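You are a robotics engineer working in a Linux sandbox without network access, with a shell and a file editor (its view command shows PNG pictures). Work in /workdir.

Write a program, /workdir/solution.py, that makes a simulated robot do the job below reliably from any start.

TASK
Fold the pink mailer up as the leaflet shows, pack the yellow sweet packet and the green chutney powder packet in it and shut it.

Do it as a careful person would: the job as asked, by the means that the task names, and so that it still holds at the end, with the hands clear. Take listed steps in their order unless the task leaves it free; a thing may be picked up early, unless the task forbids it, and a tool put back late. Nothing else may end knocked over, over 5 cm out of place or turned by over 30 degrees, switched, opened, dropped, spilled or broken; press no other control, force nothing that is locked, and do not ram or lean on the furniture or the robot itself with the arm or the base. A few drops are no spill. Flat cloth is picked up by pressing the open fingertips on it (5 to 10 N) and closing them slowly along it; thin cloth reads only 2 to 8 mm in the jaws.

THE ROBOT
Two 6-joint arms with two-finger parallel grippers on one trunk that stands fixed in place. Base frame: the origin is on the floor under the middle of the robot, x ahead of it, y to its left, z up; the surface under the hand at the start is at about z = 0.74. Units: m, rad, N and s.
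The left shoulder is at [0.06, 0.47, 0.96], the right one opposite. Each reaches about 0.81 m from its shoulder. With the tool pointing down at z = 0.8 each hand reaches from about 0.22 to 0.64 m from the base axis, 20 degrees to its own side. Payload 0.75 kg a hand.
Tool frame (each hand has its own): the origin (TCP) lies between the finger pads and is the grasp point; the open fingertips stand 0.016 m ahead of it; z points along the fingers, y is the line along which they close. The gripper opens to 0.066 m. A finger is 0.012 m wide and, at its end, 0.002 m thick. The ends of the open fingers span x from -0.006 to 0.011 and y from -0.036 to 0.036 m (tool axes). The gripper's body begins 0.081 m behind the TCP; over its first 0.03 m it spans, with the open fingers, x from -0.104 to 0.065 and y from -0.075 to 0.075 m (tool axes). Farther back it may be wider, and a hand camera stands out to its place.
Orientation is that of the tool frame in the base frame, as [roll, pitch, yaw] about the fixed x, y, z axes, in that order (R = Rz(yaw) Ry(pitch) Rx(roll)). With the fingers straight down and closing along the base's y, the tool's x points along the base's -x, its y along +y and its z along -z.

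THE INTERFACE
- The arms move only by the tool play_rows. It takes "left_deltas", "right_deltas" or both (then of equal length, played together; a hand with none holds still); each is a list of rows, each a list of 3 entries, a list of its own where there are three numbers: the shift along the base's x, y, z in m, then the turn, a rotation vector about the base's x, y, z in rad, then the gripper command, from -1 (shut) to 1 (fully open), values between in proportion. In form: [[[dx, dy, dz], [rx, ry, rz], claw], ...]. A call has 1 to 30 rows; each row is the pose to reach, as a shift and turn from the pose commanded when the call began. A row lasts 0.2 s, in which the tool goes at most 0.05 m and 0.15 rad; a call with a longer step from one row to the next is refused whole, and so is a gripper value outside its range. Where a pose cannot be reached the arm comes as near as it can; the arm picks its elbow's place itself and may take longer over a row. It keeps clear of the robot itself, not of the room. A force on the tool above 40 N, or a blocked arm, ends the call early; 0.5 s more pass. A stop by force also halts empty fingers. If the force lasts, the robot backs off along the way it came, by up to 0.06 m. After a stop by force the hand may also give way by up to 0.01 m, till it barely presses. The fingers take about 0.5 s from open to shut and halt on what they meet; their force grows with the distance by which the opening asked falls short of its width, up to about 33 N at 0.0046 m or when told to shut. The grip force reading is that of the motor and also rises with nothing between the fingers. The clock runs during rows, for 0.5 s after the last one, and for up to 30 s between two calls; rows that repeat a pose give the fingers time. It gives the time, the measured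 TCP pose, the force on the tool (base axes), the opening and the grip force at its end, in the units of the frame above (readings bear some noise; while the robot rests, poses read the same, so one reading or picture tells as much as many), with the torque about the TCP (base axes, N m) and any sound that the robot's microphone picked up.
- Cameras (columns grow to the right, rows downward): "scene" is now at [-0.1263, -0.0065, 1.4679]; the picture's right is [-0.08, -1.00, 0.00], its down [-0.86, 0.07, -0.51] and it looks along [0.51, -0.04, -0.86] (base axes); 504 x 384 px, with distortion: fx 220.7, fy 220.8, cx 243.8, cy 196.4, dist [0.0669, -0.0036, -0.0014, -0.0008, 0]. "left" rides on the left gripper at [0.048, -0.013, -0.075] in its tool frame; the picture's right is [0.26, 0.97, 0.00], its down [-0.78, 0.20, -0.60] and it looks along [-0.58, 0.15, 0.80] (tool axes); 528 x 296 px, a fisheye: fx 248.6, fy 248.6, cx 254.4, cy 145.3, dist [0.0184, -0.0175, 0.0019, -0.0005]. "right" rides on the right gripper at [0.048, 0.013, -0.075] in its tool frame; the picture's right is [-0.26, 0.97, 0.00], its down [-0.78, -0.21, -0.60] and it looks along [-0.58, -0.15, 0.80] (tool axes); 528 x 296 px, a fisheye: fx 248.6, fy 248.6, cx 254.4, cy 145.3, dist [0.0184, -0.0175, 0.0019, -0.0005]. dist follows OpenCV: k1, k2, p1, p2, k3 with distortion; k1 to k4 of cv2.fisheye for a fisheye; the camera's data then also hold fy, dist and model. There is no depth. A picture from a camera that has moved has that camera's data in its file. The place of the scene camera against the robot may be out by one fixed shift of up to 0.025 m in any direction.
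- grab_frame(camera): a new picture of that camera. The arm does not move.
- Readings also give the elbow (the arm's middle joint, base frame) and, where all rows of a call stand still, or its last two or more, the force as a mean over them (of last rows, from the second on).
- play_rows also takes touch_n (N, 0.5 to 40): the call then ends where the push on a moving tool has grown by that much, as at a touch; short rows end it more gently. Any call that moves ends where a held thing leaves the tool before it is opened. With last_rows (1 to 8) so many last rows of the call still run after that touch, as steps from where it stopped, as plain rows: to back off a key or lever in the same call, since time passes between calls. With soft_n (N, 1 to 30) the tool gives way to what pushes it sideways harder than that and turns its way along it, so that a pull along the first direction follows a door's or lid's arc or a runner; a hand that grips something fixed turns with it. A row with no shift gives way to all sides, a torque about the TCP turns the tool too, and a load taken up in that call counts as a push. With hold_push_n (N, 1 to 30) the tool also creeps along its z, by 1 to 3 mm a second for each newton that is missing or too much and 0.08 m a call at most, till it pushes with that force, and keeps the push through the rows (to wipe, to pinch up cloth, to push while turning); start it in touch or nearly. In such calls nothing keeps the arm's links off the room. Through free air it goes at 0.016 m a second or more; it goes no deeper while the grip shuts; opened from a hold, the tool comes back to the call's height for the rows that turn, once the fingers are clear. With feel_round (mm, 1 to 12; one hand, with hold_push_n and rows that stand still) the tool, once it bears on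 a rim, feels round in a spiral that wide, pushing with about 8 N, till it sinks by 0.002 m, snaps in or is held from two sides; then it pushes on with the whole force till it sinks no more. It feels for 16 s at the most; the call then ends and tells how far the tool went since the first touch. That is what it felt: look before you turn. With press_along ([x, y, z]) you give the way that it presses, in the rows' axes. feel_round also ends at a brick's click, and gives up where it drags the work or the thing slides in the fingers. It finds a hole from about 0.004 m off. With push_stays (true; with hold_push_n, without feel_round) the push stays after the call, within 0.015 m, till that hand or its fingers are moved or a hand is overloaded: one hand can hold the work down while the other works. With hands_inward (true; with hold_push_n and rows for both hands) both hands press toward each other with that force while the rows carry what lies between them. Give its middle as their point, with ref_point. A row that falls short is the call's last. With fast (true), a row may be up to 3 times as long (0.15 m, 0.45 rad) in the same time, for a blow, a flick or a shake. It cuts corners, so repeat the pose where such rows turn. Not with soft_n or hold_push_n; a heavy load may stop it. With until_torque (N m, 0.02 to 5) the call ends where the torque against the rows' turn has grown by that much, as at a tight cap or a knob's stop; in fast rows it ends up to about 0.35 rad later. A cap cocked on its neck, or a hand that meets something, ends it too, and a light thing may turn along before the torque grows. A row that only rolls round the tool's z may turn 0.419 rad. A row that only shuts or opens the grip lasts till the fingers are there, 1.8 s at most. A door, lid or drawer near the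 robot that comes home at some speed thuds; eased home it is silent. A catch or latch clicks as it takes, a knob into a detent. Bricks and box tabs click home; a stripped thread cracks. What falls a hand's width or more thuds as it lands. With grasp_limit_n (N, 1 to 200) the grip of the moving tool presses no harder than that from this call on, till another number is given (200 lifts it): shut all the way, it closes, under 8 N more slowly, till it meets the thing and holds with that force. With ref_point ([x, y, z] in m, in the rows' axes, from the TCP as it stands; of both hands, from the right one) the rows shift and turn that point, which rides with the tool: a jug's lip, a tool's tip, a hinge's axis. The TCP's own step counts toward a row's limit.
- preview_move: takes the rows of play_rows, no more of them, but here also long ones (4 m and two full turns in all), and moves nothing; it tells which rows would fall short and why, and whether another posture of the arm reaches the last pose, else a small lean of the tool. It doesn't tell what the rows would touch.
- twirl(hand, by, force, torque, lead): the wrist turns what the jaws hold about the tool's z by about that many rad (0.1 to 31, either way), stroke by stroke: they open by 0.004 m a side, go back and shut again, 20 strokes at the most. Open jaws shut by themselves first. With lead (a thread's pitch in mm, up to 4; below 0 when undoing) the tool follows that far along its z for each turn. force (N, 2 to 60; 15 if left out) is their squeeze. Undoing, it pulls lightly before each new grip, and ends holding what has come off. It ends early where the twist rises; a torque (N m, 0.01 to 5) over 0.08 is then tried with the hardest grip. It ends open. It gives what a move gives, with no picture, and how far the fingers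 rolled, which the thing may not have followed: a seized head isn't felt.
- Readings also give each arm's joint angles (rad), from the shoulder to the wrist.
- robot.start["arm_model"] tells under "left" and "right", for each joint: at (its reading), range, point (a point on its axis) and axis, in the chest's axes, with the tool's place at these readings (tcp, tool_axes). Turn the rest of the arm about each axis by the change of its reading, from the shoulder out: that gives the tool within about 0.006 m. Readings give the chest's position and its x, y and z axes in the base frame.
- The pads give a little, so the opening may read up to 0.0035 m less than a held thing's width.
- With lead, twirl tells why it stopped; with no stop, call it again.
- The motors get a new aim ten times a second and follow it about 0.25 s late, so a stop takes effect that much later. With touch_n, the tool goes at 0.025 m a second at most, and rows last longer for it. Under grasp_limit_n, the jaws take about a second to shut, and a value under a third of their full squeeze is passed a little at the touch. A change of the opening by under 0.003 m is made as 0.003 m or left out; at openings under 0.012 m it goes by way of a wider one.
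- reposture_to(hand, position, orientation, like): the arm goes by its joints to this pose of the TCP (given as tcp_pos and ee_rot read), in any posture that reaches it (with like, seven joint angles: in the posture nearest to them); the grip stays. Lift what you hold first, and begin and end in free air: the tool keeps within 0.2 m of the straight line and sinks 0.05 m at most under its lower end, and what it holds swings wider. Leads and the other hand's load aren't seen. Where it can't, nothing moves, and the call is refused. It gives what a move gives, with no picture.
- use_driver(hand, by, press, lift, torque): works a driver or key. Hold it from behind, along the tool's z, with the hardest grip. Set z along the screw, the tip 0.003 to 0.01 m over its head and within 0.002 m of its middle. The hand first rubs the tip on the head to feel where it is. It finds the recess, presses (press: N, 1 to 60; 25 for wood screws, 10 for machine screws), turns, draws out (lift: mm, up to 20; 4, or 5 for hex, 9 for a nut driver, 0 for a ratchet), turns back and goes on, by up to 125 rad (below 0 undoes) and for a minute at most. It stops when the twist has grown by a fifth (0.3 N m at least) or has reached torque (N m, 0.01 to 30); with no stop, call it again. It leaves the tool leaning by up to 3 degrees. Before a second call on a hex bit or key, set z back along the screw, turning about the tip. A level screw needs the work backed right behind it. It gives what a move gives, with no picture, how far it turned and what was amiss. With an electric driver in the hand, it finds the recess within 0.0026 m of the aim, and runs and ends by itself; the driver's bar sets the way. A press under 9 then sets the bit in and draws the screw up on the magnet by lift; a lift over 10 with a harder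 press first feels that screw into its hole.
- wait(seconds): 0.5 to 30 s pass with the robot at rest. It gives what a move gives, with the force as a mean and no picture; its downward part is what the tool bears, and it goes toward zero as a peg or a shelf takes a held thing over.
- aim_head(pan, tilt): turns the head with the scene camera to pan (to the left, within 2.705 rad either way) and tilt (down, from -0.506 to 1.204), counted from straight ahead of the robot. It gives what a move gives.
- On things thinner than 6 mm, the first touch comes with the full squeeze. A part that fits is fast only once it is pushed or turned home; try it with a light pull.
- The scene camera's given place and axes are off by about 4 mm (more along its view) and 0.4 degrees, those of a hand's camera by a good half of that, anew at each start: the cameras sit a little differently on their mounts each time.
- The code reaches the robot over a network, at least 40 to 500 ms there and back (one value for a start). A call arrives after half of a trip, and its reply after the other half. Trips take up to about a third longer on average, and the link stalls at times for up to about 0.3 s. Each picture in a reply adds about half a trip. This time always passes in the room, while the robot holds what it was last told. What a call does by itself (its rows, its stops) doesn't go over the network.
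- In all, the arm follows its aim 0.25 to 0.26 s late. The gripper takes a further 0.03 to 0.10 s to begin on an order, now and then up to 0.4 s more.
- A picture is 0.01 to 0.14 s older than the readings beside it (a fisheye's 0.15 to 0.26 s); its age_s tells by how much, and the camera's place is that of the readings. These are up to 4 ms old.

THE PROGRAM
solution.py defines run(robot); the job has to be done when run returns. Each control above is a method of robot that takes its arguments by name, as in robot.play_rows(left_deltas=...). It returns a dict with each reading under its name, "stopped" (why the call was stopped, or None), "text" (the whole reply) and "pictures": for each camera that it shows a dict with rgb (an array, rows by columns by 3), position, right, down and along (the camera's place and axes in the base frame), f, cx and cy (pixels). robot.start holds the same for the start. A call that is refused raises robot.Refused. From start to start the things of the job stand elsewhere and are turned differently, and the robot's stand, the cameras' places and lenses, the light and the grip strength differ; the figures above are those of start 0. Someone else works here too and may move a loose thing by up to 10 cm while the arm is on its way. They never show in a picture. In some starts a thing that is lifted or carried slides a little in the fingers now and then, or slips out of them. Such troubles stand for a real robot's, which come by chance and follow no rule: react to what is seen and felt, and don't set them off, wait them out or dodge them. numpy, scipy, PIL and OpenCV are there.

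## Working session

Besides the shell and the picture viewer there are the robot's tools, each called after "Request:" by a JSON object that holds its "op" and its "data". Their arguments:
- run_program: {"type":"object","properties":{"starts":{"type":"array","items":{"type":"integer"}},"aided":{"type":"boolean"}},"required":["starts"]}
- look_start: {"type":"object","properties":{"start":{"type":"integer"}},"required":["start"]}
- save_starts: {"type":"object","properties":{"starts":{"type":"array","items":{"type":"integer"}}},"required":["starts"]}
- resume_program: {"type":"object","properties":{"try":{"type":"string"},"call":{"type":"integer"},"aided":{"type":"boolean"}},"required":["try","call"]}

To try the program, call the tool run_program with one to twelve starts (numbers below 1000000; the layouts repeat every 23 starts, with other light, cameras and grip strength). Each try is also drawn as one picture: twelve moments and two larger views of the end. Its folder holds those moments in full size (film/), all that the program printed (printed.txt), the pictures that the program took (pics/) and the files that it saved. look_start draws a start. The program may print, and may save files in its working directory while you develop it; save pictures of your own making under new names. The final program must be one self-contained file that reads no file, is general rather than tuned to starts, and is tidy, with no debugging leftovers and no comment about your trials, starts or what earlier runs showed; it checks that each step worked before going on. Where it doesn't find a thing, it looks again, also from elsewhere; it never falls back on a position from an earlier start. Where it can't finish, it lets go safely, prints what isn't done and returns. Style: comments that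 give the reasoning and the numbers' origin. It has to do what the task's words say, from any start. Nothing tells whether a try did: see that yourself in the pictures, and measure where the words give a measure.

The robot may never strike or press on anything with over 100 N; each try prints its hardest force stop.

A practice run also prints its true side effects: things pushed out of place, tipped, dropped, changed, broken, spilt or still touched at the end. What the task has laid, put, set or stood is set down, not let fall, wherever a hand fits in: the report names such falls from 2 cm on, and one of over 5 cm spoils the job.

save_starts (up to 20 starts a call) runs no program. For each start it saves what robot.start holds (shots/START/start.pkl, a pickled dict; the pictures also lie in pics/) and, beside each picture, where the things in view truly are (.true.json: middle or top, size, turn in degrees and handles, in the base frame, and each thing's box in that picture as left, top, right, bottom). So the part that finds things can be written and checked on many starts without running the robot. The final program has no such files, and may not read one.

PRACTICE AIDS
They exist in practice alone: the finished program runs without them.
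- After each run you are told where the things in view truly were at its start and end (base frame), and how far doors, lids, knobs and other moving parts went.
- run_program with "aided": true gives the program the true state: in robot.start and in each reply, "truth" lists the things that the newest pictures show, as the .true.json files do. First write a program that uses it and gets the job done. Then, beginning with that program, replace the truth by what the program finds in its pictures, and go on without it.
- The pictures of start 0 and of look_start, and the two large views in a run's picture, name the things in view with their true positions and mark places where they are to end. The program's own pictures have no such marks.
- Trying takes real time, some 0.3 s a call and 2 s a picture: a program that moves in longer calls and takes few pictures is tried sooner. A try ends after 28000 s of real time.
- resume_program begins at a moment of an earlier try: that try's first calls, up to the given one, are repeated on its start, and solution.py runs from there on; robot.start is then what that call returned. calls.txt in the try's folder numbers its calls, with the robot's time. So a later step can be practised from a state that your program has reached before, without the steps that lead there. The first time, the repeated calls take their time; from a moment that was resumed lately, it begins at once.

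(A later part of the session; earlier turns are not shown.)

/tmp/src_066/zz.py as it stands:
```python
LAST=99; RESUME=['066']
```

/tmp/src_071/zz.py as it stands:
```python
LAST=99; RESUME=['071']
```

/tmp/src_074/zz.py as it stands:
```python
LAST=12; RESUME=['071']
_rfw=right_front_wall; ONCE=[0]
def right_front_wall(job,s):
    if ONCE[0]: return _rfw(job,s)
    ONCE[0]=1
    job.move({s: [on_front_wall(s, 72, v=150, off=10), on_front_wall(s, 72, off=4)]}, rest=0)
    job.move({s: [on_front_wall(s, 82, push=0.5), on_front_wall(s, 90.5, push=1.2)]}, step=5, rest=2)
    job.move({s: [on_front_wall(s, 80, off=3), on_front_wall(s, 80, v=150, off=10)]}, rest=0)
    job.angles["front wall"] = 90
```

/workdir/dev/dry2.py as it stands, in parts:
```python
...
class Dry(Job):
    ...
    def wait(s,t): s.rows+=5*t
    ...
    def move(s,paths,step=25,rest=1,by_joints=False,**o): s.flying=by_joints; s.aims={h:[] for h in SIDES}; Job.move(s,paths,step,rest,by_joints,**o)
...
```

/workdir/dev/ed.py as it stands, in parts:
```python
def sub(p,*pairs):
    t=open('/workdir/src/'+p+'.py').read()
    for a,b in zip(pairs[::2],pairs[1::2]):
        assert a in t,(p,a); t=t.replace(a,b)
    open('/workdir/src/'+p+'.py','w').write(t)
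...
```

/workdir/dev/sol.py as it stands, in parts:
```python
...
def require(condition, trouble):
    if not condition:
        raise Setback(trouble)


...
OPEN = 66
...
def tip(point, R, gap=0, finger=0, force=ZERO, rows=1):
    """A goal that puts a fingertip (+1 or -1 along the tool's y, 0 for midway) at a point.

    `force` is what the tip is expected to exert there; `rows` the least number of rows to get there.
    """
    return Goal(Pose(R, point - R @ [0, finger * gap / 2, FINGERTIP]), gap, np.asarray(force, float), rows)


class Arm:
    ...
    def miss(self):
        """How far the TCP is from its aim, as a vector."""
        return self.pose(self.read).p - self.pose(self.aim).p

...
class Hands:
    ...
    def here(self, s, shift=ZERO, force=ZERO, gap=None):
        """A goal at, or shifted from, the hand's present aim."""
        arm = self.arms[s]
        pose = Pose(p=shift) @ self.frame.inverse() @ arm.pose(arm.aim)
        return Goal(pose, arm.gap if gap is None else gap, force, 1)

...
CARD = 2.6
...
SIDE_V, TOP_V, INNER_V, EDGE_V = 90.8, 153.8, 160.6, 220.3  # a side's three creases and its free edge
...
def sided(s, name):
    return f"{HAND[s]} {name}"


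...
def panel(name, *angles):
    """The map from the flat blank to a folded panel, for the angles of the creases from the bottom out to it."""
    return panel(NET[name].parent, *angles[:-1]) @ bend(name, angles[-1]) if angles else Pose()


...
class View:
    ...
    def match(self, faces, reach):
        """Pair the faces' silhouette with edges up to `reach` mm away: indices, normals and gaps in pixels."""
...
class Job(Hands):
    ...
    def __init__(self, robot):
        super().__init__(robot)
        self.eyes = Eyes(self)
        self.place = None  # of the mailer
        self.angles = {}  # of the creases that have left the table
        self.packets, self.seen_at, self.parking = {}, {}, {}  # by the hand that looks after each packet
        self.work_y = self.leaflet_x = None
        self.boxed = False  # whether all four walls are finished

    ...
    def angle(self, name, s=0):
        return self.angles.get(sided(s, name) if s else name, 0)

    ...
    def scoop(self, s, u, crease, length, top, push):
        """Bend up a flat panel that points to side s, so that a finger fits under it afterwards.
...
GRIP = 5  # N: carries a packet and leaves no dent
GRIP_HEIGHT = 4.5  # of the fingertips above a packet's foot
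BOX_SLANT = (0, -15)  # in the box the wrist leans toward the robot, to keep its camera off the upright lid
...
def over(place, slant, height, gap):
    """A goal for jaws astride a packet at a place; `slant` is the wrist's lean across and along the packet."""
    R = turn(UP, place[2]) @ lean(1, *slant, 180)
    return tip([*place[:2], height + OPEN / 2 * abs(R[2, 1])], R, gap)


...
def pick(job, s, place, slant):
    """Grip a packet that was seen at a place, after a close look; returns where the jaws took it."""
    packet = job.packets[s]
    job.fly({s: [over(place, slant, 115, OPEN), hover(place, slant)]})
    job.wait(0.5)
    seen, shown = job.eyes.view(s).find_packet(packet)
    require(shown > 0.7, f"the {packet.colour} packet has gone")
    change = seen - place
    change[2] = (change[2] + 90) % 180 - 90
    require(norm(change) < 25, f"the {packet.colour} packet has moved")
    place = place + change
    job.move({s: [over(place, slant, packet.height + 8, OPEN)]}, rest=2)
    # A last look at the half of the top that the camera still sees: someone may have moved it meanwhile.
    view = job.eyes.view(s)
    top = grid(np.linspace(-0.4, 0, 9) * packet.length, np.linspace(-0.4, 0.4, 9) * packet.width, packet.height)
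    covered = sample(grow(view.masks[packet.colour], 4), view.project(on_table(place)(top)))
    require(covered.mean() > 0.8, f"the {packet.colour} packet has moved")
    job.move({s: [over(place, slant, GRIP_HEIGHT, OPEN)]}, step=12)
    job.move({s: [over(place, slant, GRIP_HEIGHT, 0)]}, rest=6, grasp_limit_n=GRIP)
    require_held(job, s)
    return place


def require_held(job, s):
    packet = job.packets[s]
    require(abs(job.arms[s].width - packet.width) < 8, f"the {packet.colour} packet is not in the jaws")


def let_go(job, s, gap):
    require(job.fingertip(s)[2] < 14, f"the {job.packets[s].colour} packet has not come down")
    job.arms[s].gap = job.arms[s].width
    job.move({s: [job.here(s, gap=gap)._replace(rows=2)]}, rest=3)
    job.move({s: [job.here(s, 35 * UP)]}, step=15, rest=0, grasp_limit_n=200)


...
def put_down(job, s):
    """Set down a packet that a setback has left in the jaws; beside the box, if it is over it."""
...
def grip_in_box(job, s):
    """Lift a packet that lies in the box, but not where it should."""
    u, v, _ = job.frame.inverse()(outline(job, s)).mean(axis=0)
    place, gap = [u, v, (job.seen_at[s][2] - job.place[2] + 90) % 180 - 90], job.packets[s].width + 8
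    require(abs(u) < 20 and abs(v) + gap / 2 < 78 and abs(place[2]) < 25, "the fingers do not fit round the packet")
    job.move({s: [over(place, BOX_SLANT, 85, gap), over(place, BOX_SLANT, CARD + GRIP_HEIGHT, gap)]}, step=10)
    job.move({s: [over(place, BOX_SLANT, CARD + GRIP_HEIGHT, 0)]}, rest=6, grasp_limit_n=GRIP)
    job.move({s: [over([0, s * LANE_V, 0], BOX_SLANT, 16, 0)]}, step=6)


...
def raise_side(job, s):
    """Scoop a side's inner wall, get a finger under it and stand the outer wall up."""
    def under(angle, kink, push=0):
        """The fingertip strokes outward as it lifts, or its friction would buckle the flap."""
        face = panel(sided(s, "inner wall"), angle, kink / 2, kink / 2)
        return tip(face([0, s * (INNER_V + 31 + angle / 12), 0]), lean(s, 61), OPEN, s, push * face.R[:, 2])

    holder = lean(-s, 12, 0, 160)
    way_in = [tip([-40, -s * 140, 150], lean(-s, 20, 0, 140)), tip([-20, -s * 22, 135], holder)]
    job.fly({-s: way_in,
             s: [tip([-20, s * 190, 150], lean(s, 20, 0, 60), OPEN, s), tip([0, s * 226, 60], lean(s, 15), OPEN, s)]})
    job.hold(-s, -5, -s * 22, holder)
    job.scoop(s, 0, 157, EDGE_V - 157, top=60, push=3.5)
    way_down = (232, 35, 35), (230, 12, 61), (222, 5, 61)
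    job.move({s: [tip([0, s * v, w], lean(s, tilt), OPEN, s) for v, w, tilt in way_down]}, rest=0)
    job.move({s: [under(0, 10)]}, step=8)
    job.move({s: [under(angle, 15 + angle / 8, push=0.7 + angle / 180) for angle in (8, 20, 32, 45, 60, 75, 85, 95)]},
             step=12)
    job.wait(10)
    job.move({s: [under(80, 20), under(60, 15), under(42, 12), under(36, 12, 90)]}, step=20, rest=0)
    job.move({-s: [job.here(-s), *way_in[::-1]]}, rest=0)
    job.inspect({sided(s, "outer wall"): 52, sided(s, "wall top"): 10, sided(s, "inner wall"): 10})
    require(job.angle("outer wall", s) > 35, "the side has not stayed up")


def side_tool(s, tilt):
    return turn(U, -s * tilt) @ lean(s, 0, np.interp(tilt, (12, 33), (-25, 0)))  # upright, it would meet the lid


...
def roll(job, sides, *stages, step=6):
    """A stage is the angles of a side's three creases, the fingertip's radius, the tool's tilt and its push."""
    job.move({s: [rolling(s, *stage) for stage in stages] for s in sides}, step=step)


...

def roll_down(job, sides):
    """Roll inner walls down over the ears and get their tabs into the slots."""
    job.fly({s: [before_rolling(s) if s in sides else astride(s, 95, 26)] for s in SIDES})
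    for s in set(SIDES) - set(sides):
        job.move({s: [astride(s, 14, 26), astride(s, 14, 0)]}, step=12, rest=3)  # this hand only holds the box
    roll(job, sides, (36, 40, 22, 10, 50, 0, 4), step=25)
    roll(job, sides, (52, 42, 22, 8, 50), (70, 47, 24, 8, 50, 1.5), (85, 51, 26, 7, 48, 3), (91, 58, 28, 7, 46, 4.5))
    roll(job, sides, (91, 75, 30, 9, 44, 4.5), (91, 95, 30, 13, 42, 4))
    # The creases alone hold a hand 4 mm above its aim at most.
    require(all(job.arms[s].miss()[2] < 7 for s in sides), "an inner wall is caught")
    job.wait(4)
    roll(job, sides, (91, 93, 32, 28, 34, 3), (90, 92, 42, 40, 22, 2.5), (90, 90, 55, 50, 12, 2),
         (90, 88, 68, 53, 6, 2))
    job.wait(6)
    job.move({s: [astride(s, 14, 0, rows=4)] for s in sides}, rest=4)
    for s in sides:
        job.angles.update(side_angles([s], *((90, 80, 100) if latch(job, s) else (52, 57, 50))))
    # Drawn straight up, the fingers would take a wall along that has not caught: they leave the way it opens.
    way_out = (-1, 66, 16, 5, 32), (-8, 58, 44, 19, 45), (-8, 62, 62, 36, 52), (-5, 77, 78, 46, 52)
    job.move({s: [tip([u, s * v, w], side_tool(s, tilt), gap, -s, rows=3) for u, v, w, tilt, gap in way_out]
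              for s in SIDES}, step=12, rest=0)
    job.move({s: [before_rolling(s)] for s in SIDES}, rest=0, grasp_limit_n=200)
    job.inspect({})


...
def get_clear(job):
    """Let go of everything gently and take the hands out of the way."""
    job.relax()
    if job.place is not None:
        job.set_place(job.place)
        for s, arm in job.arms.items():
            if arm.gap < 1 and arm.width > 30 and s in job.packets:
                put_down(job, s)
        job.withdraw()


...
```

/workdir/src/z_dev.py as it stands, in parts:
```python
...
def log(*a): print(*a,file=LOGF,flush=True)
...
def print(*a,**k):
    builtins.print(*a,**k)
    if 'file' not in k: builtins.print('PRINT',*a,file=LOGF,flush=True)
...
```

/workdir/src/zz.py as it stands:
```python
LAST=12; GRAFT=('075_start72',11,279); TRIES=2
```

```bash
cd /workdir && ls runs | sed 's/_start.*//' | uniq -c | tail -22 | tr '\n' ';'; echo; grep -n -A60 '== 10' runs/075_start72/log.txt | cut -c1-150 | head -70
```

```text
      1 056;      6 057;      1 058;      6 059;      1 060;      1 061;      1 062;      1 063;      1 064;      1 065;     12 066;      1 067;      1 068;      1 069;      1 070;     10 071;      1 072;      1 073;     12 074;      2 075;      1 076;      1 077;
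203:== 10 raise the left side @258 t=554
204-259 raise_side:8 L(1,196,68) e(1,2,-0) F4 g66 R(-22,-23,136) e(-2,-1,1) F5 g0 
205-260 hold:2 R(-6,-23,13) e(-1,-1,-1) F4 g0 
206-261 hold:3 R(-4,-22,3) e(1,0,1) F19 g0 
207-262 LOOK (389.7,-1.9,1.4) err(-0.7,-1.4,-0.3) bw76 l0 f1 lw8 rw0 lbe99/90 rbe93/90 fw89 rfe98/93 lfe96/91 row48 rwt14/1 riw14/28 mis 33/3636 0.1s 
208-263 scoop:8 L(0,197,21) e(0,3,-2) F1 g66 R(-2,-21,3) e(1,0,1) F20 g0 
209-264 scoop:10 L(-2,196,9) e(-2,2,4) F21 g66 R(-2,-21,3) e(1,0,1) F16 g0 
210-265 scoop:16 L(0,198,8) e(0,2,2) F5 g48 R(-2,-21,3) e(1,-1,1) F24 g0 
211-266 scoop:19 L(-1,161,65) e(-1,-4,6) F5 g47 R(-2,-21,3) e(1,0,1) F24 g0 lwt=9 liw=58
212-267 scoop:22 L(0,174,59) e(0,-1,0) F4 g47 R(-2,-21,3) e(1,0,1) F23 g0 lwt=0 liw=27
213-268 raise_side:13 L(0,208,33) e(0,2,-1) F3 g64 R(-2,-21,3) e(1,0,1) F22 g0 
214-269 raise_side:14 L(-1,176,33) e(-1,0,-2) F3 g64 R(-2,-21,3) e(1,0,1) F23 g0 
215-270 raise_side:15 L(-1,50,127) e(-1,-1,0) F4 g64 R(-2,-21,3) e(1,0,1) F22 g0 lwt=7 liw=42 low=87
216-271 wait 10 
217-272 raise_side:18 L(-1,192,137) e(-1,0,-1) F4 g64 R(-2,-21,3) e(1,0,1) F23 g0 lwt=1 liw=28
218-273 raise_side:19 R(-40,-143,151) e(0,-3,1) F3 g0 low=49 M=(390,-1,1)
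219-274 inspect:3 L(-10,216,150) e(0,1,-0) F2 g64 R(-9,-215,151) e(1,0,1) F3 g66 
220-278 LOOK (391.4,-0.9,1.4) err(1.0,-0.4,0.3) bw75 l0 f1 lw8 rw1 lbe101/90 rbe93 fw89 rfe98/93 lfe96/91 row47 rwt14/1 riw13/28 low49 lwt14/1 liw14/2
221-== 11 crease the sides @278 t=606
222-279 crease_sides:5 L(0,240,104) e(0,0,-0) F1 g48 R(0,-241,106) e(0,0,1) F2 g48 
223-280 crease_sides:6 L(-1,176,42) e(-1,0,-0) F3 g48 R(-2,-174,43) e(-2,2,2) F3 g48 
224-281 crease_sides:8 L(-2,96,63) e(-2,-1,0) F5 g48 R(-2,-95,64) e(-2,2,1) F4 g48 rwt=5 riw=35 row=90 lwt=7 liw=38 low=90 M=(390,0,2)
225-282 crease_sides:9 L(-2,89,49) e(-2,0,-1) F8 g48 R(-1,-87,49) e(-1,2,-0) F7 g48 rwt=51 riw=57 rbe=95 rfe=94 lwt=50 liw=59 lbe=94
226-283 wait 8 rwt=53 riw=56 rfe=93 lwt=52 lbe=95 M=(390,0,1)
227-284 crease_sides:11 L(1,158,46) e(1,1,0) F1 g48 R(-1,-160,47) e(-1,-2,1) F2 g48 rwt=29 riw=31 row=51 rbe=90 lwt=28 liw=33 low=51 lbe=90 M=(392,0,2
228-285 crease_sides:12 L(1,241,105) e(1,0,1) F3 g48 R(-1,-241,104) e(-1,0,-0) F4 g48 
229-286 inspect:3 L(-10,215,150) e(0,0,0) F3 g65 R(-11,-214,151) e(-1,1,1) F2 g65 
230-290 LOOK (392.8,0.2,1.4) err(0.4,-0.3,-0.3) bw76 l0 f1 lw8 rw1 lbe103/90 rbe94/90 fw88 rfe98/93 lfe96/91 row50 rwt34/29 riw26/31 low48/51 lwt41/28
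231-== 12 roll the sides in @290 t=636
232-291 right_back_wall:5 L(86,176,50) e(1,1,1) F5 g0 R(-6,-9,135) e(-3,-1,-0) F5 g0 bw=76
233-292 hold:2 R(-5,-8,14) e(-2,0,-0) F1 g0 
234-293 hold:3 R(-5,-9,3) e(-2,-1,1) F21 g0 M=(392,1,2)
235-294 LOOK (393.3,0.3,1.3) err(0.9,-1.1,-0.4) bw75 l3/0 f-1 lw9 rw-1 lbe102/90 rbe94/90 fw88 rfe98/93 lfe96/91 row49 rwt37/29 riw18/31 low45/51 lwt5
236-295 right_back_wall:7 L(80,70,49) e(-1,-2,-1) F5 g0 R(-6,-9,3) e(-2,-1,1) F21 g0 
237-296 right_back_wall:8 L(59,71,54) e(-3,-1,-1) F3 g0 R(-6,-9,2) e(-2,-1,0) F22 g0 bw=89 lw=7
238-297 settle:14 L(60,72,55) e(-1,0,-1) F3 g0 R(-6,-9,2) e(-2,-1,0) F22 g0 
239-298 settle:14 L(61,71,56) e(-1,-1,1) F4 g0 R(-6,-9,2) e(-2,-1,0) F22 g0 
240-299 settle:14 L(62,72,56) e(0,0,0) F2 g0 R(-6,-9,2) e(-2,-1,0) F21 g0 
241-300 right_back_wall:10 L(1,202,69) e(1,2,-1) F4 g0 R(-6,-9,3) e(-2,-1,1) F22 g0 
242-301 right_back_wall:11 R(-40,-141,152) e(0,-1,2) F3 g0 
243-302 inspect:3 L(-11,215,150) e(-1,0,-0) F2 g66 R(-12,-217,152) e(-2,-2,2) F4 g66 
244-306 LOOK (393.0,1.5,1.4) err(0.6,0.1,-0.3) bw88 l1 f0 lw7 rw0 lbe104/90 rbe94/90 fw88 rfe98/93 lfe96/91 row48 rwt43/29 riw15/31 low47/51 lwt49/28 
245-307 roll_down:2 L(0,242,104) e(0,2,-1) F1 g48 R(0,-241,105) e(0,0,1) F1 g48 
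246-308 roll_down:5 L(-3,163,37) e(-3,1,-0) F3 g48 R(0,-162,40) e(0,1,3) F3 g48 
247-309 roll_down:6 L(0,93,51) e(0,-1,-1) F9 g48 R(-1,-93,52) e(-1,1,0) F8 g48 rwt=51 riw=42 row=90 lwt=52 liw=45 low=90 lw=8 M=(392,1,1)
248-310 roll_down:7 L(7,85,49) e(7,3,2) F9 g30 R(5,-86,49) e(5,-3,1) F6 g30 rwt=74 riw=52 row=85 lwt=69 liw=55 low=83 lfe=89 lbe=89 M=(395,1,2)
249-311 wait 4 rwt=75 rfe=91 liw=56
250-312 roll_down:11 L(3,80,16) e(3,3,1) F3 g32 R(2,-81,15) e(2,-4,0) F3 g32 rwt=98 riw=63 row=89 rbe=89 rfe=89 lwt=98 liw=63 low=89
251-313 wait 6 
252-314 roll_down:14 L(6,85,17) e(2,-2,3) F6 g9 R(5,-87,16) e(1,0,2) F4 g8 rwt=74 riw=106 row=90 rbe=90 rfe=90 bw=88 lwt=75 liw=106 low=90 fw=88 lfe=9
253-315 latch:4 L(6,85,17) e(2,-2,3) F6 g9 liw=105
254-  >> heard: click, click
255-316 latch:5 L(6,85,6) e(2,-2,0) F12 g10 lwt=80 liw=100 M=(398,0,2)
256-317 latch:6 L(6,87,9) e(2,-1,2) F2 g18 rwt=76 riw=104 lwt=81 liw=98 M=(398,1,2) tilt=1
257-318 latch:4 R(6,-87,16) e(2,0,2) F5 g9 
258-  >> heard: click, click
259-319 latch:5 R(6,-87,6) e(2,0,0) F14 g10 rwt=80 riw=100 bw=89 fw=89
260-320 latch:6 R(6,-87,8) e(2,1,1) F3 g18 riw=99 M=(399,1,1)
261-321 roll_down:19 L(-4,95,60) e(1,0,1) F4 g51 R(-4,-95,60) e(1,0,1) F4 g51 M=(397,1,2)
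262-322 roll_down:21 L(-1,240,103) e(-1,-1,-1) F3 g48 R(1,-243,103) e(1,-3,-2) F4 g48 
263-323 inspect:3 L(-9,216,151) e(1,1,1) F1 g65 R(-11,-215,151) e(-1,0,1) F2 g65 
```

```bash
cd /workdir && cat runs/077_start72/log.txt | cut -c1-190 | head -60; cat src/c_net.py | head -50
```

```text
  >> taken
282 relax:5 L(-14,217,151) e(0,0,0) F1 g66 R(-5,-212,151) e(0,0,0) F1 g66 rwt=10 riw=7 row=50 rbe=91 rfe=93 bw=75 lwt=1 liw=42 low=35 fw=89 lfe=91 lbe=92 lw=8 M=(390,3,3) Y=(593,319,180,11,0
283 inspect:3 L(-13,215,150) e(-3,0,-0) F3 g66 R(-8,-216,151) e(2,-1,1) F4 g66 
287 LOOK (391.5,3.4,2.7) err(1.1,-0.0,-0.1) bw74 l-0 f1 lw8 rw1 lbe100/92 rbe95/91 fw90 rfe98/93 lfe96/91 row51 rwt10 riw6 low35 lwt15/1 liw27/42 mis 54/21509 22/17865 37/4409 0.3s 
== 11 crease the sides @287 t=610
288 crease_sides:5 L(1,241,105) e(1,0,0) F2 g48 R(0,-241,104) e(0,0,-0) F2 g48 
289 crease_sides:6 L(0,171,33) e(0,1,1) F4 g48 R(1,-169,30) e(1,1,-2) F3 g48 
290 crease_sides:9 L(-4,95,60) e(-4,-4,-0) F6 g48 R(-5,-98,58) e(-5,2,-2) F7 g47 rwt=17 riw=9 row=90 lwt=8 liw=58 low=90 M=(388,7,3)
291 crease_sides:10 L(-1,88,45) e(-1,1,-4) F5 g48 R(0,-87,53) e(0,1,4) F12 g48 rwt=63 riw=12 row=91 rbe=99 rfe=101 lwt=12 liw=99 M=(391,13,4)
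292 wait 8 rwt=69 row=90 rbe=101 rfe=96 lwt=11 liw=100
293 crease_sides:12 L(2,157,48) e(2,-1,2) F3 g48 R(4,-158,46) e(4,0,1) F1 g48 rwt=38 riw=7 row=51 rbe=91 rfe=93 lwt=4 liw=79 low=39 M=(392,12,4)
294 crease_sides:13 L(0,241,105) e(0,0,0) F2 g48 R(2,-242,105) e(2,-1,-0) F3 g48 lwt=1 liw=58 low=40 M=(392,11,4)
295 inspect:3 L(-10,216,150) e(0,1,-0) F2 g65 R(-9,-215,150) e(1,0,0) F2 g64 
299 LOOK (393.3,12.1,4.1) err(0.9,0.7,0.1) bw76 l0 f1 lw8 rw1 lbe101/92 rbe94 fw89 rfe98/93 lfe96/91 row51 rwt30/38 riw16/7 low38 lwt43/1 liw18/58 mis 15/21382 9/17537 55/4005 0.3s 
== 12 roll the sides in @299 t=640
300 right_back_wall:5 L(84,177,48) e(-1,2,-1) F4 g0 R(-6,-8,136) e(-3,0,1) F5 g0 bw=76 fw=90
301 hold:2 R(-5,-8,13) e(-2,0,-1) F1 g0 
302 hold:3 R(-6,-9,2) e(-3,-1,0) F23 g0 M=(393,12,4)
303 LOOK (393.5,12.6,3.7) err(0.1,0.1,-0.2) bw77 l1 f-1 lw10 rw-3/0 lbe100/92 rbe94 fw89 rfe98/93 lfe96/91 row50 rwt33/38 riw15/7 low36/40 lwt58/1 liw7/58 mis 41/2878 0.2s 
304 right_back_wall:7 L(80,73,50) e(-2,1,1) F5 g0 R(-6,-9,3) e(-3,-1,1) F21 g0 
305 right_back_wall:8 L(60,70,54) e(-2,-2,-1) F5 g0 R(-6,-9,3) e(-3,-1,1) F22 g0 bw=88 lw=9
306 settle:14 L(59,71,54) e(-2,-1,-1) F6 g0 R(-6,-9,3) e(-3,-1,1) F23 g0 
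307 settle:14 L(59,71,55) e(-2,-1,0) F4 g0 R(-6,-9,3) e(-3,-1,1) F22 g0 
308 settle:14 L(62,73,55) e(0,1,-0) F3 g0 R(-6,-9,3) e(-3,-1,1) F21 g0 
309 right_back_wall:10 L(0,199,71) e(0,-1,1) F3 g0 R(-6,-9,2) e(-3,-1,0) F23 g0 
310 right_back_wall:11 R(-36,-140,150) e(4,0,0) F3 g0 
311 inspect:3 L(-10,214,151) e(0,-1,1) F3 g66 R(-11,-216,151) e(-1,-1,1) F4 g66 
315 LOOK (393.8,13.0,4.0) err(0.4,0.6,0.1) bw88 l0 f0 lw9 rw-0 lbe105/92 rbe95/91 fw89 rfe98/93 lfe96/91 row52 rwt37 riw7 low37 lwt58/1 liw4/58 mis 61/18289 14/17237 247/3646 1.5s 
316 roll_down:2 L(0,240,105) e(0,-1,-0) F2 g49 R(-1,-240,103) e(-1,1,-2) F2 g48 
317 roll_down:5 L(-1,161,35) e(-1,-2,-2) F4 g49 R(-1,-160,37) e(-1,2,-0) F3 g48 
318 roll_down:6 L(1,93,51) e(1,-1,-1) F7 g50 R(1,-96,50) e(1,-3,-2) F9 g48 rwt=78 riw=9 row=90 lwt=11 liw=96 low=90 M=(393,11,4)
319 roll_down:7 L(5,84,51) e(5,1,4) F10 g27 R(6,-84,50) e(6,-2,2) F9 g27 rwt=100 riw=17 rfe=92 lwt=10 liw=116 low=83 lfe=90 lbe=90
320 wait 4 rbe=90 rfe=91 liw=117
321 roll_down:11 L(3,76,18) e(3,-1,3) F4 g32 R(3,-80,17) e(3,-3,2) F3 g32 rwt=99 riw=60 rfe=90 lwt=17 liw=138 low=90 M=(393,12,4)
322 wait 6 lwt=21 liw=136
323 roll_down:14 L(5,86,14) e(1,-1,0) F3 g8 R(7,-86,18) e(3,2,4) F6 g9 rwt=75 riw=105 lwt=57 liw=122 M=(396,13,5)
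324 latch:4 L(5,86,14) e(1,-1,0) F2 g9 rwt=76 lwt=59 liw=120
325 latch:5 L(6,87,6) e(2,-1,0) F13 g10 lwt=60 liw=119
326 latch:6 L(6,86,10) e(2,-1,3) F3 g18 rwt=78 riw=102 lwt=53 liw=121 M=(397,14,4) tilt=1
327 latch:9 L(6,87,15) e(2,0,1) F5 g18 rwt=80 riw=101 liw=122 tilt=3
328 latch:4 L(6,87,16) e(2,0,2) F4 g11 lwt=57 liw=121 M=(397,15,4)
329 latch:5 L(4,88,6) e(0,0,0) F19 g9 rwt=78 riw=102 lwt=60 liw=119 M=(395,15,5)
330 latch:6 L(5,87,7) e(1,0,0) F1 g18 rwt=79 riw=101 lwt=54 liw=121 M=(396,14,5)
  >> heard: click, click
331 latch:9 L(5,87,14) e(1,0,-0) F3 g18 rwt=81 riw=100 lwt=52 liw=122 M=(396,15,4) tilt=2
332 latch:4 L(5,88,14) e(1,0,0) F2 g11 lwt=57 liw=121
333 latch:5 L(6,88,7) e(2,0,1) F17 g9 lwt=61 liw=119 M=(396,14,4)
334 latch:6 L(6,86,8) e(2,-1,1) F1 g18 riw=99 lwt=54 liw=120 tilt=1
335 latch:4 R(7,-85,17) e(3,3,3) F6 g9 lwt=52
336 latch:5 R(6,-85,6) e(2,2,0) F13 g10 liw=121
337 latch:6 R(7,-87,9) e(3,1,2) F4 g18 riw=98 bw=89 lwt=49 liw=122 M=(397,16,4)
338 latch:9 R(6,-88,14) e(2,0,0) F4 g18 liw=123 M=(396,14,4)
339 latch:4 R(5,-87,15) e(1,1,1) F4 g9 rwt=82 lwt=50 liw=124 M=(396,12,3)
340 latch:5 R(5,-88,10) e(1,0,4) F21 g9 lwt=51 liw=123
341 latch:6 R(4,-88,7) e(0,-1,0) F2 g18 lwt=50 liw=122 M=(396,15,3)
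342 latch:9 R(5,-87,14) e(1,0,-0) F3 g18 lwt=49
343 latch:4 R(3,-87,14) e(-1,0,-0) F3 g9 rwt=83 lwt=51 liw=124 M=(396,12,3)
344 latch:5 R(5,-87,6) e(1,0,0) F15 g9 liw=123
345 latch:6 R(5,-86,8) e(1,2,1) F2 g18 riw=96 lwt=49 liw=122 M=(396,15,3)
346 latch:9 R(3,-88,15) e(-1,-1,1) F3 g18 M=(396,14,3)
# ------------------------------------------------------------------------------------ the mailer

# The blank, measured in rectified pictures of it. Creases lie in the middle of the card's thickness.
CARD = 2.6
WALL_U, LID_U, FLAP_U = 56.5, 119.7, 229  # creases of the front and back walls, the lid, the flap
EAR_V, WING_V = 87.4, 79.5
SIDE_V, TOP_V, INNER_V, EDGE_V = 90.8, 153.8, 160.6, 220.3  # a side's three creases and its free edge

Panel = namedtuple("Panel", "parent outward crease corners")


def make_net():
    """Each panel with its parent, the way from its crease to its free edge, and that crease's distance."""
    net = {
        "bottom": Panel(None, None, 0, rectangle(-WALL_U, WALL_U, -SIDE_V, SIDE_V)),
        "front wall": Panel("bottom", -U, WALL_U, rectangle(-118.5, -WALL_U, -EAR_V, EAR_V)),
        "back wall": Panel("bottom", U, WALL_U, rectangle(WALL_U, LID_U, -EAR_V, EAR_V)),
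        "lid": Panel("back wall", U, LID_U, rectangle(LID_U, FLAP_U, -WING_V, WING_V)),
        "flap": Panel("lid", U, FLAP_U, [(FLAP_U, -75), (267, -74.5), (279, -69), (285.5, -57),
                                         (285.5, 57), (279, 69), (267, 74.5), (FLAP_U, 75)]),
    }
    ear = np.array([(59.5, EAR_V), (117.5, EAR_V), (116.5, 112), (102, 138), (61, 138)])
    wing = [(121.5, WING_V), (127, 98), (138, 111), (151, 122), (167, 131), (185, 133.5), (203, 132.5),
            (222, WING_V)]
    inner_wall = [(-53.5, INNER_V), (53.5, INNER_V), (51.5, EDGE_V), (-51.5, EDGE_V)]
    for s in SIDES:
        for name, parent, crease, corners in (
                ("front ear", "front wall", EAR_V, ear * [-1, 1]),
                ("back ear", "back wall", EAR_V, ear),
                ("outer wall", "bottom", SIDE_V, rectangle(-58, 58, SIDE_V, TOP_V)),
                ("wall top", sided(s, "outer wall"), TOP_V, rectangle(-56, 56, TOP_V, INNER_V)),
                ("inner wall", sided(s, "wall top"), INNER_V, inner_wall),
                ("wing", "lid", WING_V, wing)):
            net[sided(s, name)] = Panel(parent, s * V, crease, np.multiply(corners, [1, s]))
    return net


def sided(s, name):
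    return f"{HAND[s]} {name}"


NET = make_net()
CREASES = list(NET)[1:]
RIMS = {name: rim(part.corners, 7) + CARD / 2 * UP for name, part in NET.items()}


def bend(name, angle):
    """What folding a panel up by an angle does to its points."""
    part = NET[name]
    crease = part.crease * part.outward + CARD / 2 * UP
```

```bash
cd /workdir && ls runs/074_start72 runs/076*; sed -n 238,282p runs/074_start72/calls.txt | cut -c1-160; head -12 runs/076*/log.txt | cut -c1-220
```

```text
runs/074_start72:
calls.txt
film
film.png
pics
printed.txt
solution.py

runs/076_start72:
calls.txt
ck.pkl
film
film.png
log.txt
pics
printed.txt
solution.py
views.pkl
238 500.4 s grab_frame
239 500.6 s grab_frame
240 505.4 s play_rows
241 507.1 s play_rows
242 509.5 s play_rows
243 509.7 s grab_frame
244 511.0 s play_rows
245 512.8 s play_rows
246 514.7 s play_rows
247 519.8 s play_rows
248 521.3 s play_rows
249 524.6 s play_rows
250 526.3 s play_rows
251 530.8 s play_rows
252 541.4 s wait
253 543.9 s play_rows
254 548.0 s play_rows
255 551.2 s play_rows
256 552.4 s wait
257 552.5 s grab_frame
258 552.7 s grab_frame
259 552.9 s grab_frame
260 557.6 s play_rows
261 559.4 s play_rows
262 561.8 s play_rows
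263 562.0 s grab_frame
264 563.2 s play_rows
265 565.0 s play_rows
266 566.9 s play_rows
267 572.0 s play_rows
268 573.5 s play_rows
269 577.2 s play_rows
270 578.8 s play_rows
271 583.3 s play_rows
272 593.9 s wait
273 596.4 s play_rows
274 600.3 s play_rows
275 603.5 s play_rows
276 604.7 s wait
277 604.8 s grab_frame
278 605.0 s grab_frame
279 605.3 s grab_frame
280 609.6 s play_rows
281 611.2 s play_rows
282 615.3 s play_rows
  >> taken
282 relax:5 L(-14,217,151) e(0,0,0) F1 g66 R(-5,-212,151) e(0,0,0) F1 g66 rwt=10 riw=7 row=50 rbe=91 rfe=93 bw=75 lwt=1 liw=42 low=35 fw=89 lfe=91 lbe=92 lw=8 M=(390,3,3) Y=(593,319,180,11,0) G=(593,-268,0,9,0)
283 inspect:3 L(-12,215,149) e(-2,0,-1) F4 g66 R(-8,-216,150) e(2,-1,0) F4 g66 
287 LOOK (391.6,3.4,2.7) err(1.2,0.0,-0.1) bw75 l-0 f1 lw8 rw1 lbe101/92 rbe97/91 fw90 rfe98/93 lfe96/91 row51 rwt9 riw6 low35 lwt16/1 liw26/42 mis 47/21458 20/17858 38/4404 0.3s 
== 11 crease the sides @287 t=610
288 crease_sides:5 L(1,240,106) e(1,0,1) F1 g48 R(-1,-241,104) e(-1,0,-1) F1 g48 
289 crease_sides:6 L(0,177,42) e(0,1,1) F3 g48 R(1,-175,41) e(1,1,-1) F3 g48 
290 crease_sides:8 L(-3,93,65) e(-3,-4,2) F4 g48 R(-1,-95,64) e(-1,2,1) F7 g48 rwt=18 riw=12 row=90 lwt=9 liw=68 low=79 M=(390,6,4)
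291 crease_sides:9 L(-1,88,46) e(-1,-1,-3) F6 g48 R(0,-85,51) e(0,3,2) F9 g48 rwt=70 riw=18 row=89 rbe=98 lwt=11 liw=102 low=84 lbe=94 M=(390,8,4)
292 wait 8 rbe=99 liw=103 lbe=92
293 crease_sides:11 L(2,157,48) e(2,0,2) F1 g48 R(3,-157,47) e(3,0,1) F2 g48 rwt=40 riw=7 row=51 rbe=91 lwt=2 liw=64 low=42 M=(391,7,3)
294 crease_sides:12 L(1,240,104) e(1,0,-1) F3 g48 R(3,-242,105) e(3,-1,1) F3 g48 liw=60
```

```bash
cd /workdir && python3 - <<'E'
import glob,re
for f in sorted(glob.glob('runs/0[5-7]*/log.txt')):
    T={};step=None;o=[]
    for l in open(f):
        m=re.match(r'== (\d+) (.*) @',l)
        if m: step=m[2]
        for k,v in re.findall(r'(?<= )(\w+)=(\S+)',l): T[k]=v
        if step and step.startswith('raise the'):
            c='r' if 'right' in step else 'l'
            m=re.match(r'\d+ (scoop|raise_side):(\d+)',l)
            if m:
                t='/'.join(T.get(c+k,'0') for k in('ow','wt','iw'))
                if t!='0/0/0' and (not o or o[-1]!=t): o.append(t)
            if 'LOOK' in l and o and o[-1]!='|': o.append('|')
    if o: print(f.split('/')[1].replace('_start','.'),' '.join(o)[:170])
E
```

```text
055.2 0/1/0 | 0/1/0 0/15/48 0/4/21 87/12/34 87/6/23 48/6/23 | 0/13/52 0/0/24 88/8/37 88/2/25 49/2/25 |
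055.7 0/1/0 | 0/1/0 14/21/21 15/15/14 0/6/7 1/6/7 90/19/16 90/8/8 50/8/8 | 0/10/57 0/0/26 85/9/44 85/2/27 47/2/27 |
057.10 0/1/0 | 0/1/0 12/17/29 13/11/21 0/4/12 90/14/23 90/5/13 50/5/13 | 0/12/52 0/1/23 87/9/39 87/3/25 48/3/25 |
057.11 0/1/0 | 0/1/0 12/29/18 13/21/12 0/10/5 90/25/13 90/12/6 50/12/6 | 0/12/56 0/1/26 85/8/42 85/2/27 47/2/27 |
057.5 0/1/0 | 0/1/0 13/19/26 13/14/19 0/5/10 90/18/22 51/7/11 | 0/7/62 0/0/29 80/10/54 80/1/30 44/1/30 |
059.0 0/1/0 | 0/1/0 14/24/18 14/18/12 0/8/5 1/8/5 90/21/14 51/10/6 50/10/6 | 13/24/18 14/18/13 0/8/5 1/8/5 90/22/14 90/10/6 51/10/6 |
059.10 0/1/0 | 0/1/0 11/18/31 12/12/21 0/4/12 90/15/24 90/6/13 50/6/13 | 0/12/52 0/0/24 86/10/42 86/2/25 48/2/25 |
059.14 0/1/0 | 0/1/0 15/22/21 15/15/14 1/7/6 90/19/16 51/8/8 | 0/10/56 0/0/25 88/7/40 88/1/26 49/1/26 |
059.19 0/1/0 | 0/1/0 13/28/16 14/21/10 0/10/3 1/10/3 90/24/11 51/11/4 50/11/4 | 0/8/56 0/0/25 88/7/40 88/1/26 49/1/26 |
059.2 0/1/0 | 0/1/0 14/20/24 14/14/17 1/6/9 90/17/19 90/7/10 50/7/10 | 0/10/58 0/2/27 86/9/43 86/3/28 48/3/28 |
059.9 0/1/0 | 0/1/0 11/31/15 12/23/9 0/12/2 90/28/11 90/13/3 51/13/3 | 24/14/13 22/7/6 7/0/1 90/19/12 90/8/1 50/8/1 |
066.47 0/1/0 | 0/1/0 12/15/32 12/10/23 0/2/13 1/2/13 90/12/25 51/4/14 | 0/11/59 0/0/27 85/8/44 85/1/28 47/1/28 |
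066.49 0/1/0 | 0/1/0 13/28/17 13/20/11 0/10/4 90/25/12 51/12/5 50/12/5 | 0/8/59 0/0/28 84/8/48 84/1/29 47/1/29 |
066.50 0/1/0 | 0/1/0 14/20/23 15/14/16 1/6/8 90/18/18 51/7/9 50/7/9 | 0/11/54 0/1/25 86/8/40 86/2/26 48/2/26 |
066.52 0/1/0 | 0/1/0 13/21/24 13/15/17 0/6/8 90/19/19 90/8/10 50/8/10 | 0/11/53 0/1/24 88/8/37 88/2/25 49/2/25 |
066.54 0/1/0 | 0/1/0 24/15/14 20/10/8 7/4/2 90/21/14 90/10/3 51/10/3 | 0/13/54 0/0/24 87/8/40 87/2/26 48/2/26 |
066.58 0/1/0 | 0/1/0 25/14/12 22/9/7 8/2/2 90/22/13 51/10/2 | 0/7/61 0/0/29 80/10/54 80/1/30 44/1/30 |
066.59 0/1/0 | 0/1/0 12/18/29 13/13/20 0/5/11 90/16/23 51/6/12 | 14/20/26 13/14/18 0/6/10 90/18/21 90/7/11 50/7/11 |
066.61 0/1/0 | 0/1/0 19/18/16 18/12/10 5/6/4 90/21/15 51/9/5 50/9/5 | 0/11/54 0/1/25 85/9/41 86/3/26 48/3/26 |
066.63 0/1/0 | 0/1/0 13/22/24 14/15/16 0/7/8 1/7/8 90/20/19 51/8/10 50/8/10 | 0/12/53 0/0/24 86/9/41 86/2/25 48/2/25 |
066.64 0/1/0 | 0/1/0 15/23/19 15/16/13 1/8/6 90/21/15 90/9/7 50/9/7 | 15/24/18 15/17/12 1/8/5 90/21/14 90/9/6 50/9/6 |
071.44 0/1/0 | 0/1/0 12/28/19 12/20/12 0/10/6 90/24/14 51/11/7 50/11/7 | 13/20/22 14/14/16 0/6/8 1/6/8 90/19/18 90/8/9 50/8/9 |
071.45 0/1/0 | 0/1/0 14/19/24 15/13/17 1/5/9 90/17/20 51/7/10 | 0/11/54 0/0/24 86/7/40 86/1/26 48/1/26 |
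071.46 0/1/0 | 0/1/0 23/15/14 21/10/8 7/4/2 90/24/14 90/11/3 50/11/3 | 0/11/56 0/0/26 87/7/42 87/1/27 48/1/27 |
071.48 0/1/0 | 0/1/0 12/18/29 13/12/21 0/4/11 90/15/22 51/6/12 50/6/12 | 0/9/57 0/0/27 87/7/42 87/1/28 48/1/28 |
071.51 0/1/0 | 0/1/0 14/27/17 14/20/11 0/9/4 1/9/4 90/22/12 51/11/5 50/11/5 | 0/12/56 0/-1/26 85/8/44 85/1/27 47/1/27 |
071.52 0/1/0 | 0/1/0 13/20/25 13/13/17 0/6/9 1/6/9 90/17/20 51/7/10 | 0/11/56 0/1/26 86/9/42 87/3/27 48/3/27 |
071.53 0/1/0 | 0/1/0 26/13/12 23/7/6 8/1/1 90/20/13 51/9/1 50/9/1 | 0/10/58 0/0/27 85/8/45 85/1/28 47/1/28 |
071.55 0/1/0 | 0/1/0 12/19/26 14/13/19 0/5/10 90/16/20 90/7/11 50/7/11 | 0/10/57 0/1/26 84/9/44 84/3/27 47/3/27 |
071.56 0/1/0 | 0/1/0 12/18/28 12/12/20 0/4/11 1/4/11 90/15/22 51/6/12 50/6/12 | 0/12/54 0/0/25 87/8/40 87/2/26 48/2/26 |
071.62 0/1/0 | 0/1/0 22/17/14 19/11/9 6/5/3 90/22/14 90/10/4 50/10/4 | 0/10/60 0/0/28 85/8/47 85/1/29 47/1/29 |
073.44 0/1/0 | 0/1/0 13/23/22 14/17/15 0/7/7 1/7/7 90/20/17 51/9/8 50/9/8 | 0/9/55 0/1/25 88/8/40 88/2/26 49/2/26 |
075.67 0/1/0 | 0/1/0 0/15/47 0/2/20 89/10/32 50/4/22 | 0/10/53 0/0/24 90/7/37 90/1/25 50/1/25 |
075.72 0/1/0 | 0/1/0 0/9/59 0/0/27 85/8/46 85/1/28 47/1/28 | 0/9/58 0/0/27 87/7/42 87/1/28 49/1/28 |
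```

```bash
cd /workdir && cat dev/ed.py && python3 - <<'E'
import sys; sys.path.insert(0,'dev')
from ed import *
sub('i_body','''    job.scoop(s, 0, 157, EDGE_V - 157, top=60, push=3.5)
''','''    job.scoop(s, 0, SIDE_V, EDGE_V - SIDE_V, top=33, push=3.5)
''')
sub('i_body','''"""Scoop a side's inner wall, get a finger under it and stand the outer wall up."""''','''"""Scoop a side flap, get a finger under it and stand the outer wall up."""''')
sub('f_job','''        self.work_y = self.leaflet_x = None
''','''        self.carrying = set()  # the hands that have shut on their packets
        self.work_y = self.leaflet_x = None
''')
sub('h_packets','''    job.move({s: [over(place, slant, GRIP_HEIGHT, 0)]}, rest=6, grasp_limit_n=GRIP)
    require_held(job, s)
    return place
''','''    grip(job, s)
    return place


def grip(job, s):
    job.move({s: [job.here(s, gap=0)]}, rest=6, grasp_limit_n=GRIP)
    job.carrying.add(s)
    require_held(job, s)
''')
sub('h_packets','''    job.move({s: [over(place, BOX_SLANT, CARD + GRIP_HEIGHT, 0)]}, rest=6, grasp_limit_n=GRIP)
''','''    grip(job, s)
''')
sub('h_packets','''    job.move({s: [job.here(s, gap=gap)._replace(rows=2)]}, rest=3)
''','''    job.move({s: [job.here(s, gap=gap)._replace(rows=2)]}, rest=3)
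    job.carrying.remove(s)
''')
sub('k_run','''        for s, arm in job.arms.items():
            if arm.gap < 1 and arm.width > 30 and s in job.packets:
                put_down(job, s)
''','''        job.carrying = {s for s in job.carrying if job.arms[s].width > 10}  # any narrower, it has slipped out
        for s in list(job.carrying):
            put_down(job, s)
''')
E
echo "LAST=12" > src/zz.py; ./mk2 z_dev zz; python3 dev/dry2.py "[(390,0,0)]" 9 10 2>&1 | tail -20
```

```text
def sub(p,*pairs):
    t=open('/workdir/src/'+p+'.py').read()
    for a,b in zip(pairs[::2],pairs[1::2]):
        assert a in t,(p,a); t=t.replace(a,b)
    open('/workdir/src/'+p+'.py','w').write(t)
def between(p,a,b,new):
    t=open('/workdir/src/'+p+'.py').read(); i=t.index(a); j=t.index(b,i+1) if b else len(t)
    open('/workdir/src/'+p+'.py','w').write(t[:i]+new+t[j:])
```

```bash
cd /workdir && python3 - <<'E'
import sys; sys.path.insert(0,'dev')
from ed import *
sub('i_body','''def roll_down(job, sides):
''','''def tip_over(job, sides):
    """Stand outer walls up, and bend their inner walls till these point down."""
    def backing(s, angle):
        face = panel(sided(s, "outer wall"), angle)
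        return tip(face([0, s * (SIDE_V + 45), 0]), side_tool(s, 60), OPEN, s, max(0, angle - 52) / 20 * face.R[:, 2])

    if all(job.angle("wall top", s) + job.angle("inner wall", s) > 90 for s in sides):
        # They have been down before. The inner fingertip would pass over them, so the outer one raises the wall.
        job.move({s: [backing(s, angle) for angle in (30, 52, 70, 89)] for s in sides}, step=10)
        return
    roll(job, sides, (36, 40, 22, 10, 50, 0, 4), step=25)
    roll(job, sides, (52, 42, 22, 8, 50), (70, 47, 24, 8, 50, 1.5), (85, 51, 26, 7, 48, 3), (91, 58, 28, 7, 46, 4.5))
    roll(job, sides, (91, 75, 30, 9, 44, 4.5), (91, 95, 30, 13, 42, 4))
    # The creases alone hold a hand 4 mm above its aim at most.
    require(all(job.arms[s].miss()[2] < 7 for s in sides), "an inner wall is caught")
    job.wait(4)


def roll_down(job, sides):
''','''    roll(job, sides, (36, 40, 22, 10, 50, 0, 4), step=25)
    roll(job, sides, (52, 42, 22, 8, 50), (70, 47, 24, 8, 50, 1.5), (85, 51, 26, 7, 48, 3), (91, 58, 28, 7, 46, 4.5))
    roll(job, sides, (91, 75, 30, 9, 44, 4.5), (91, 95, 30, 13, 42, 4))
    # The creases alone hold a hand 4 mm above its aim at most.
    require(all(job.arms[s].miss()[2] < 7 for s in sides), "an inner wall is caught")
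    job.wait(4)
    roll(job, sides, (91, 93,''','''    tip_over(job, sides)
    roll(job, sides, (91, 93,''')
E
./mk2 z_dev zz; python3 dev/dry2.py "[(390,0,0)]" 9 12 2>&1 | tail
```

```text
(no output)
```

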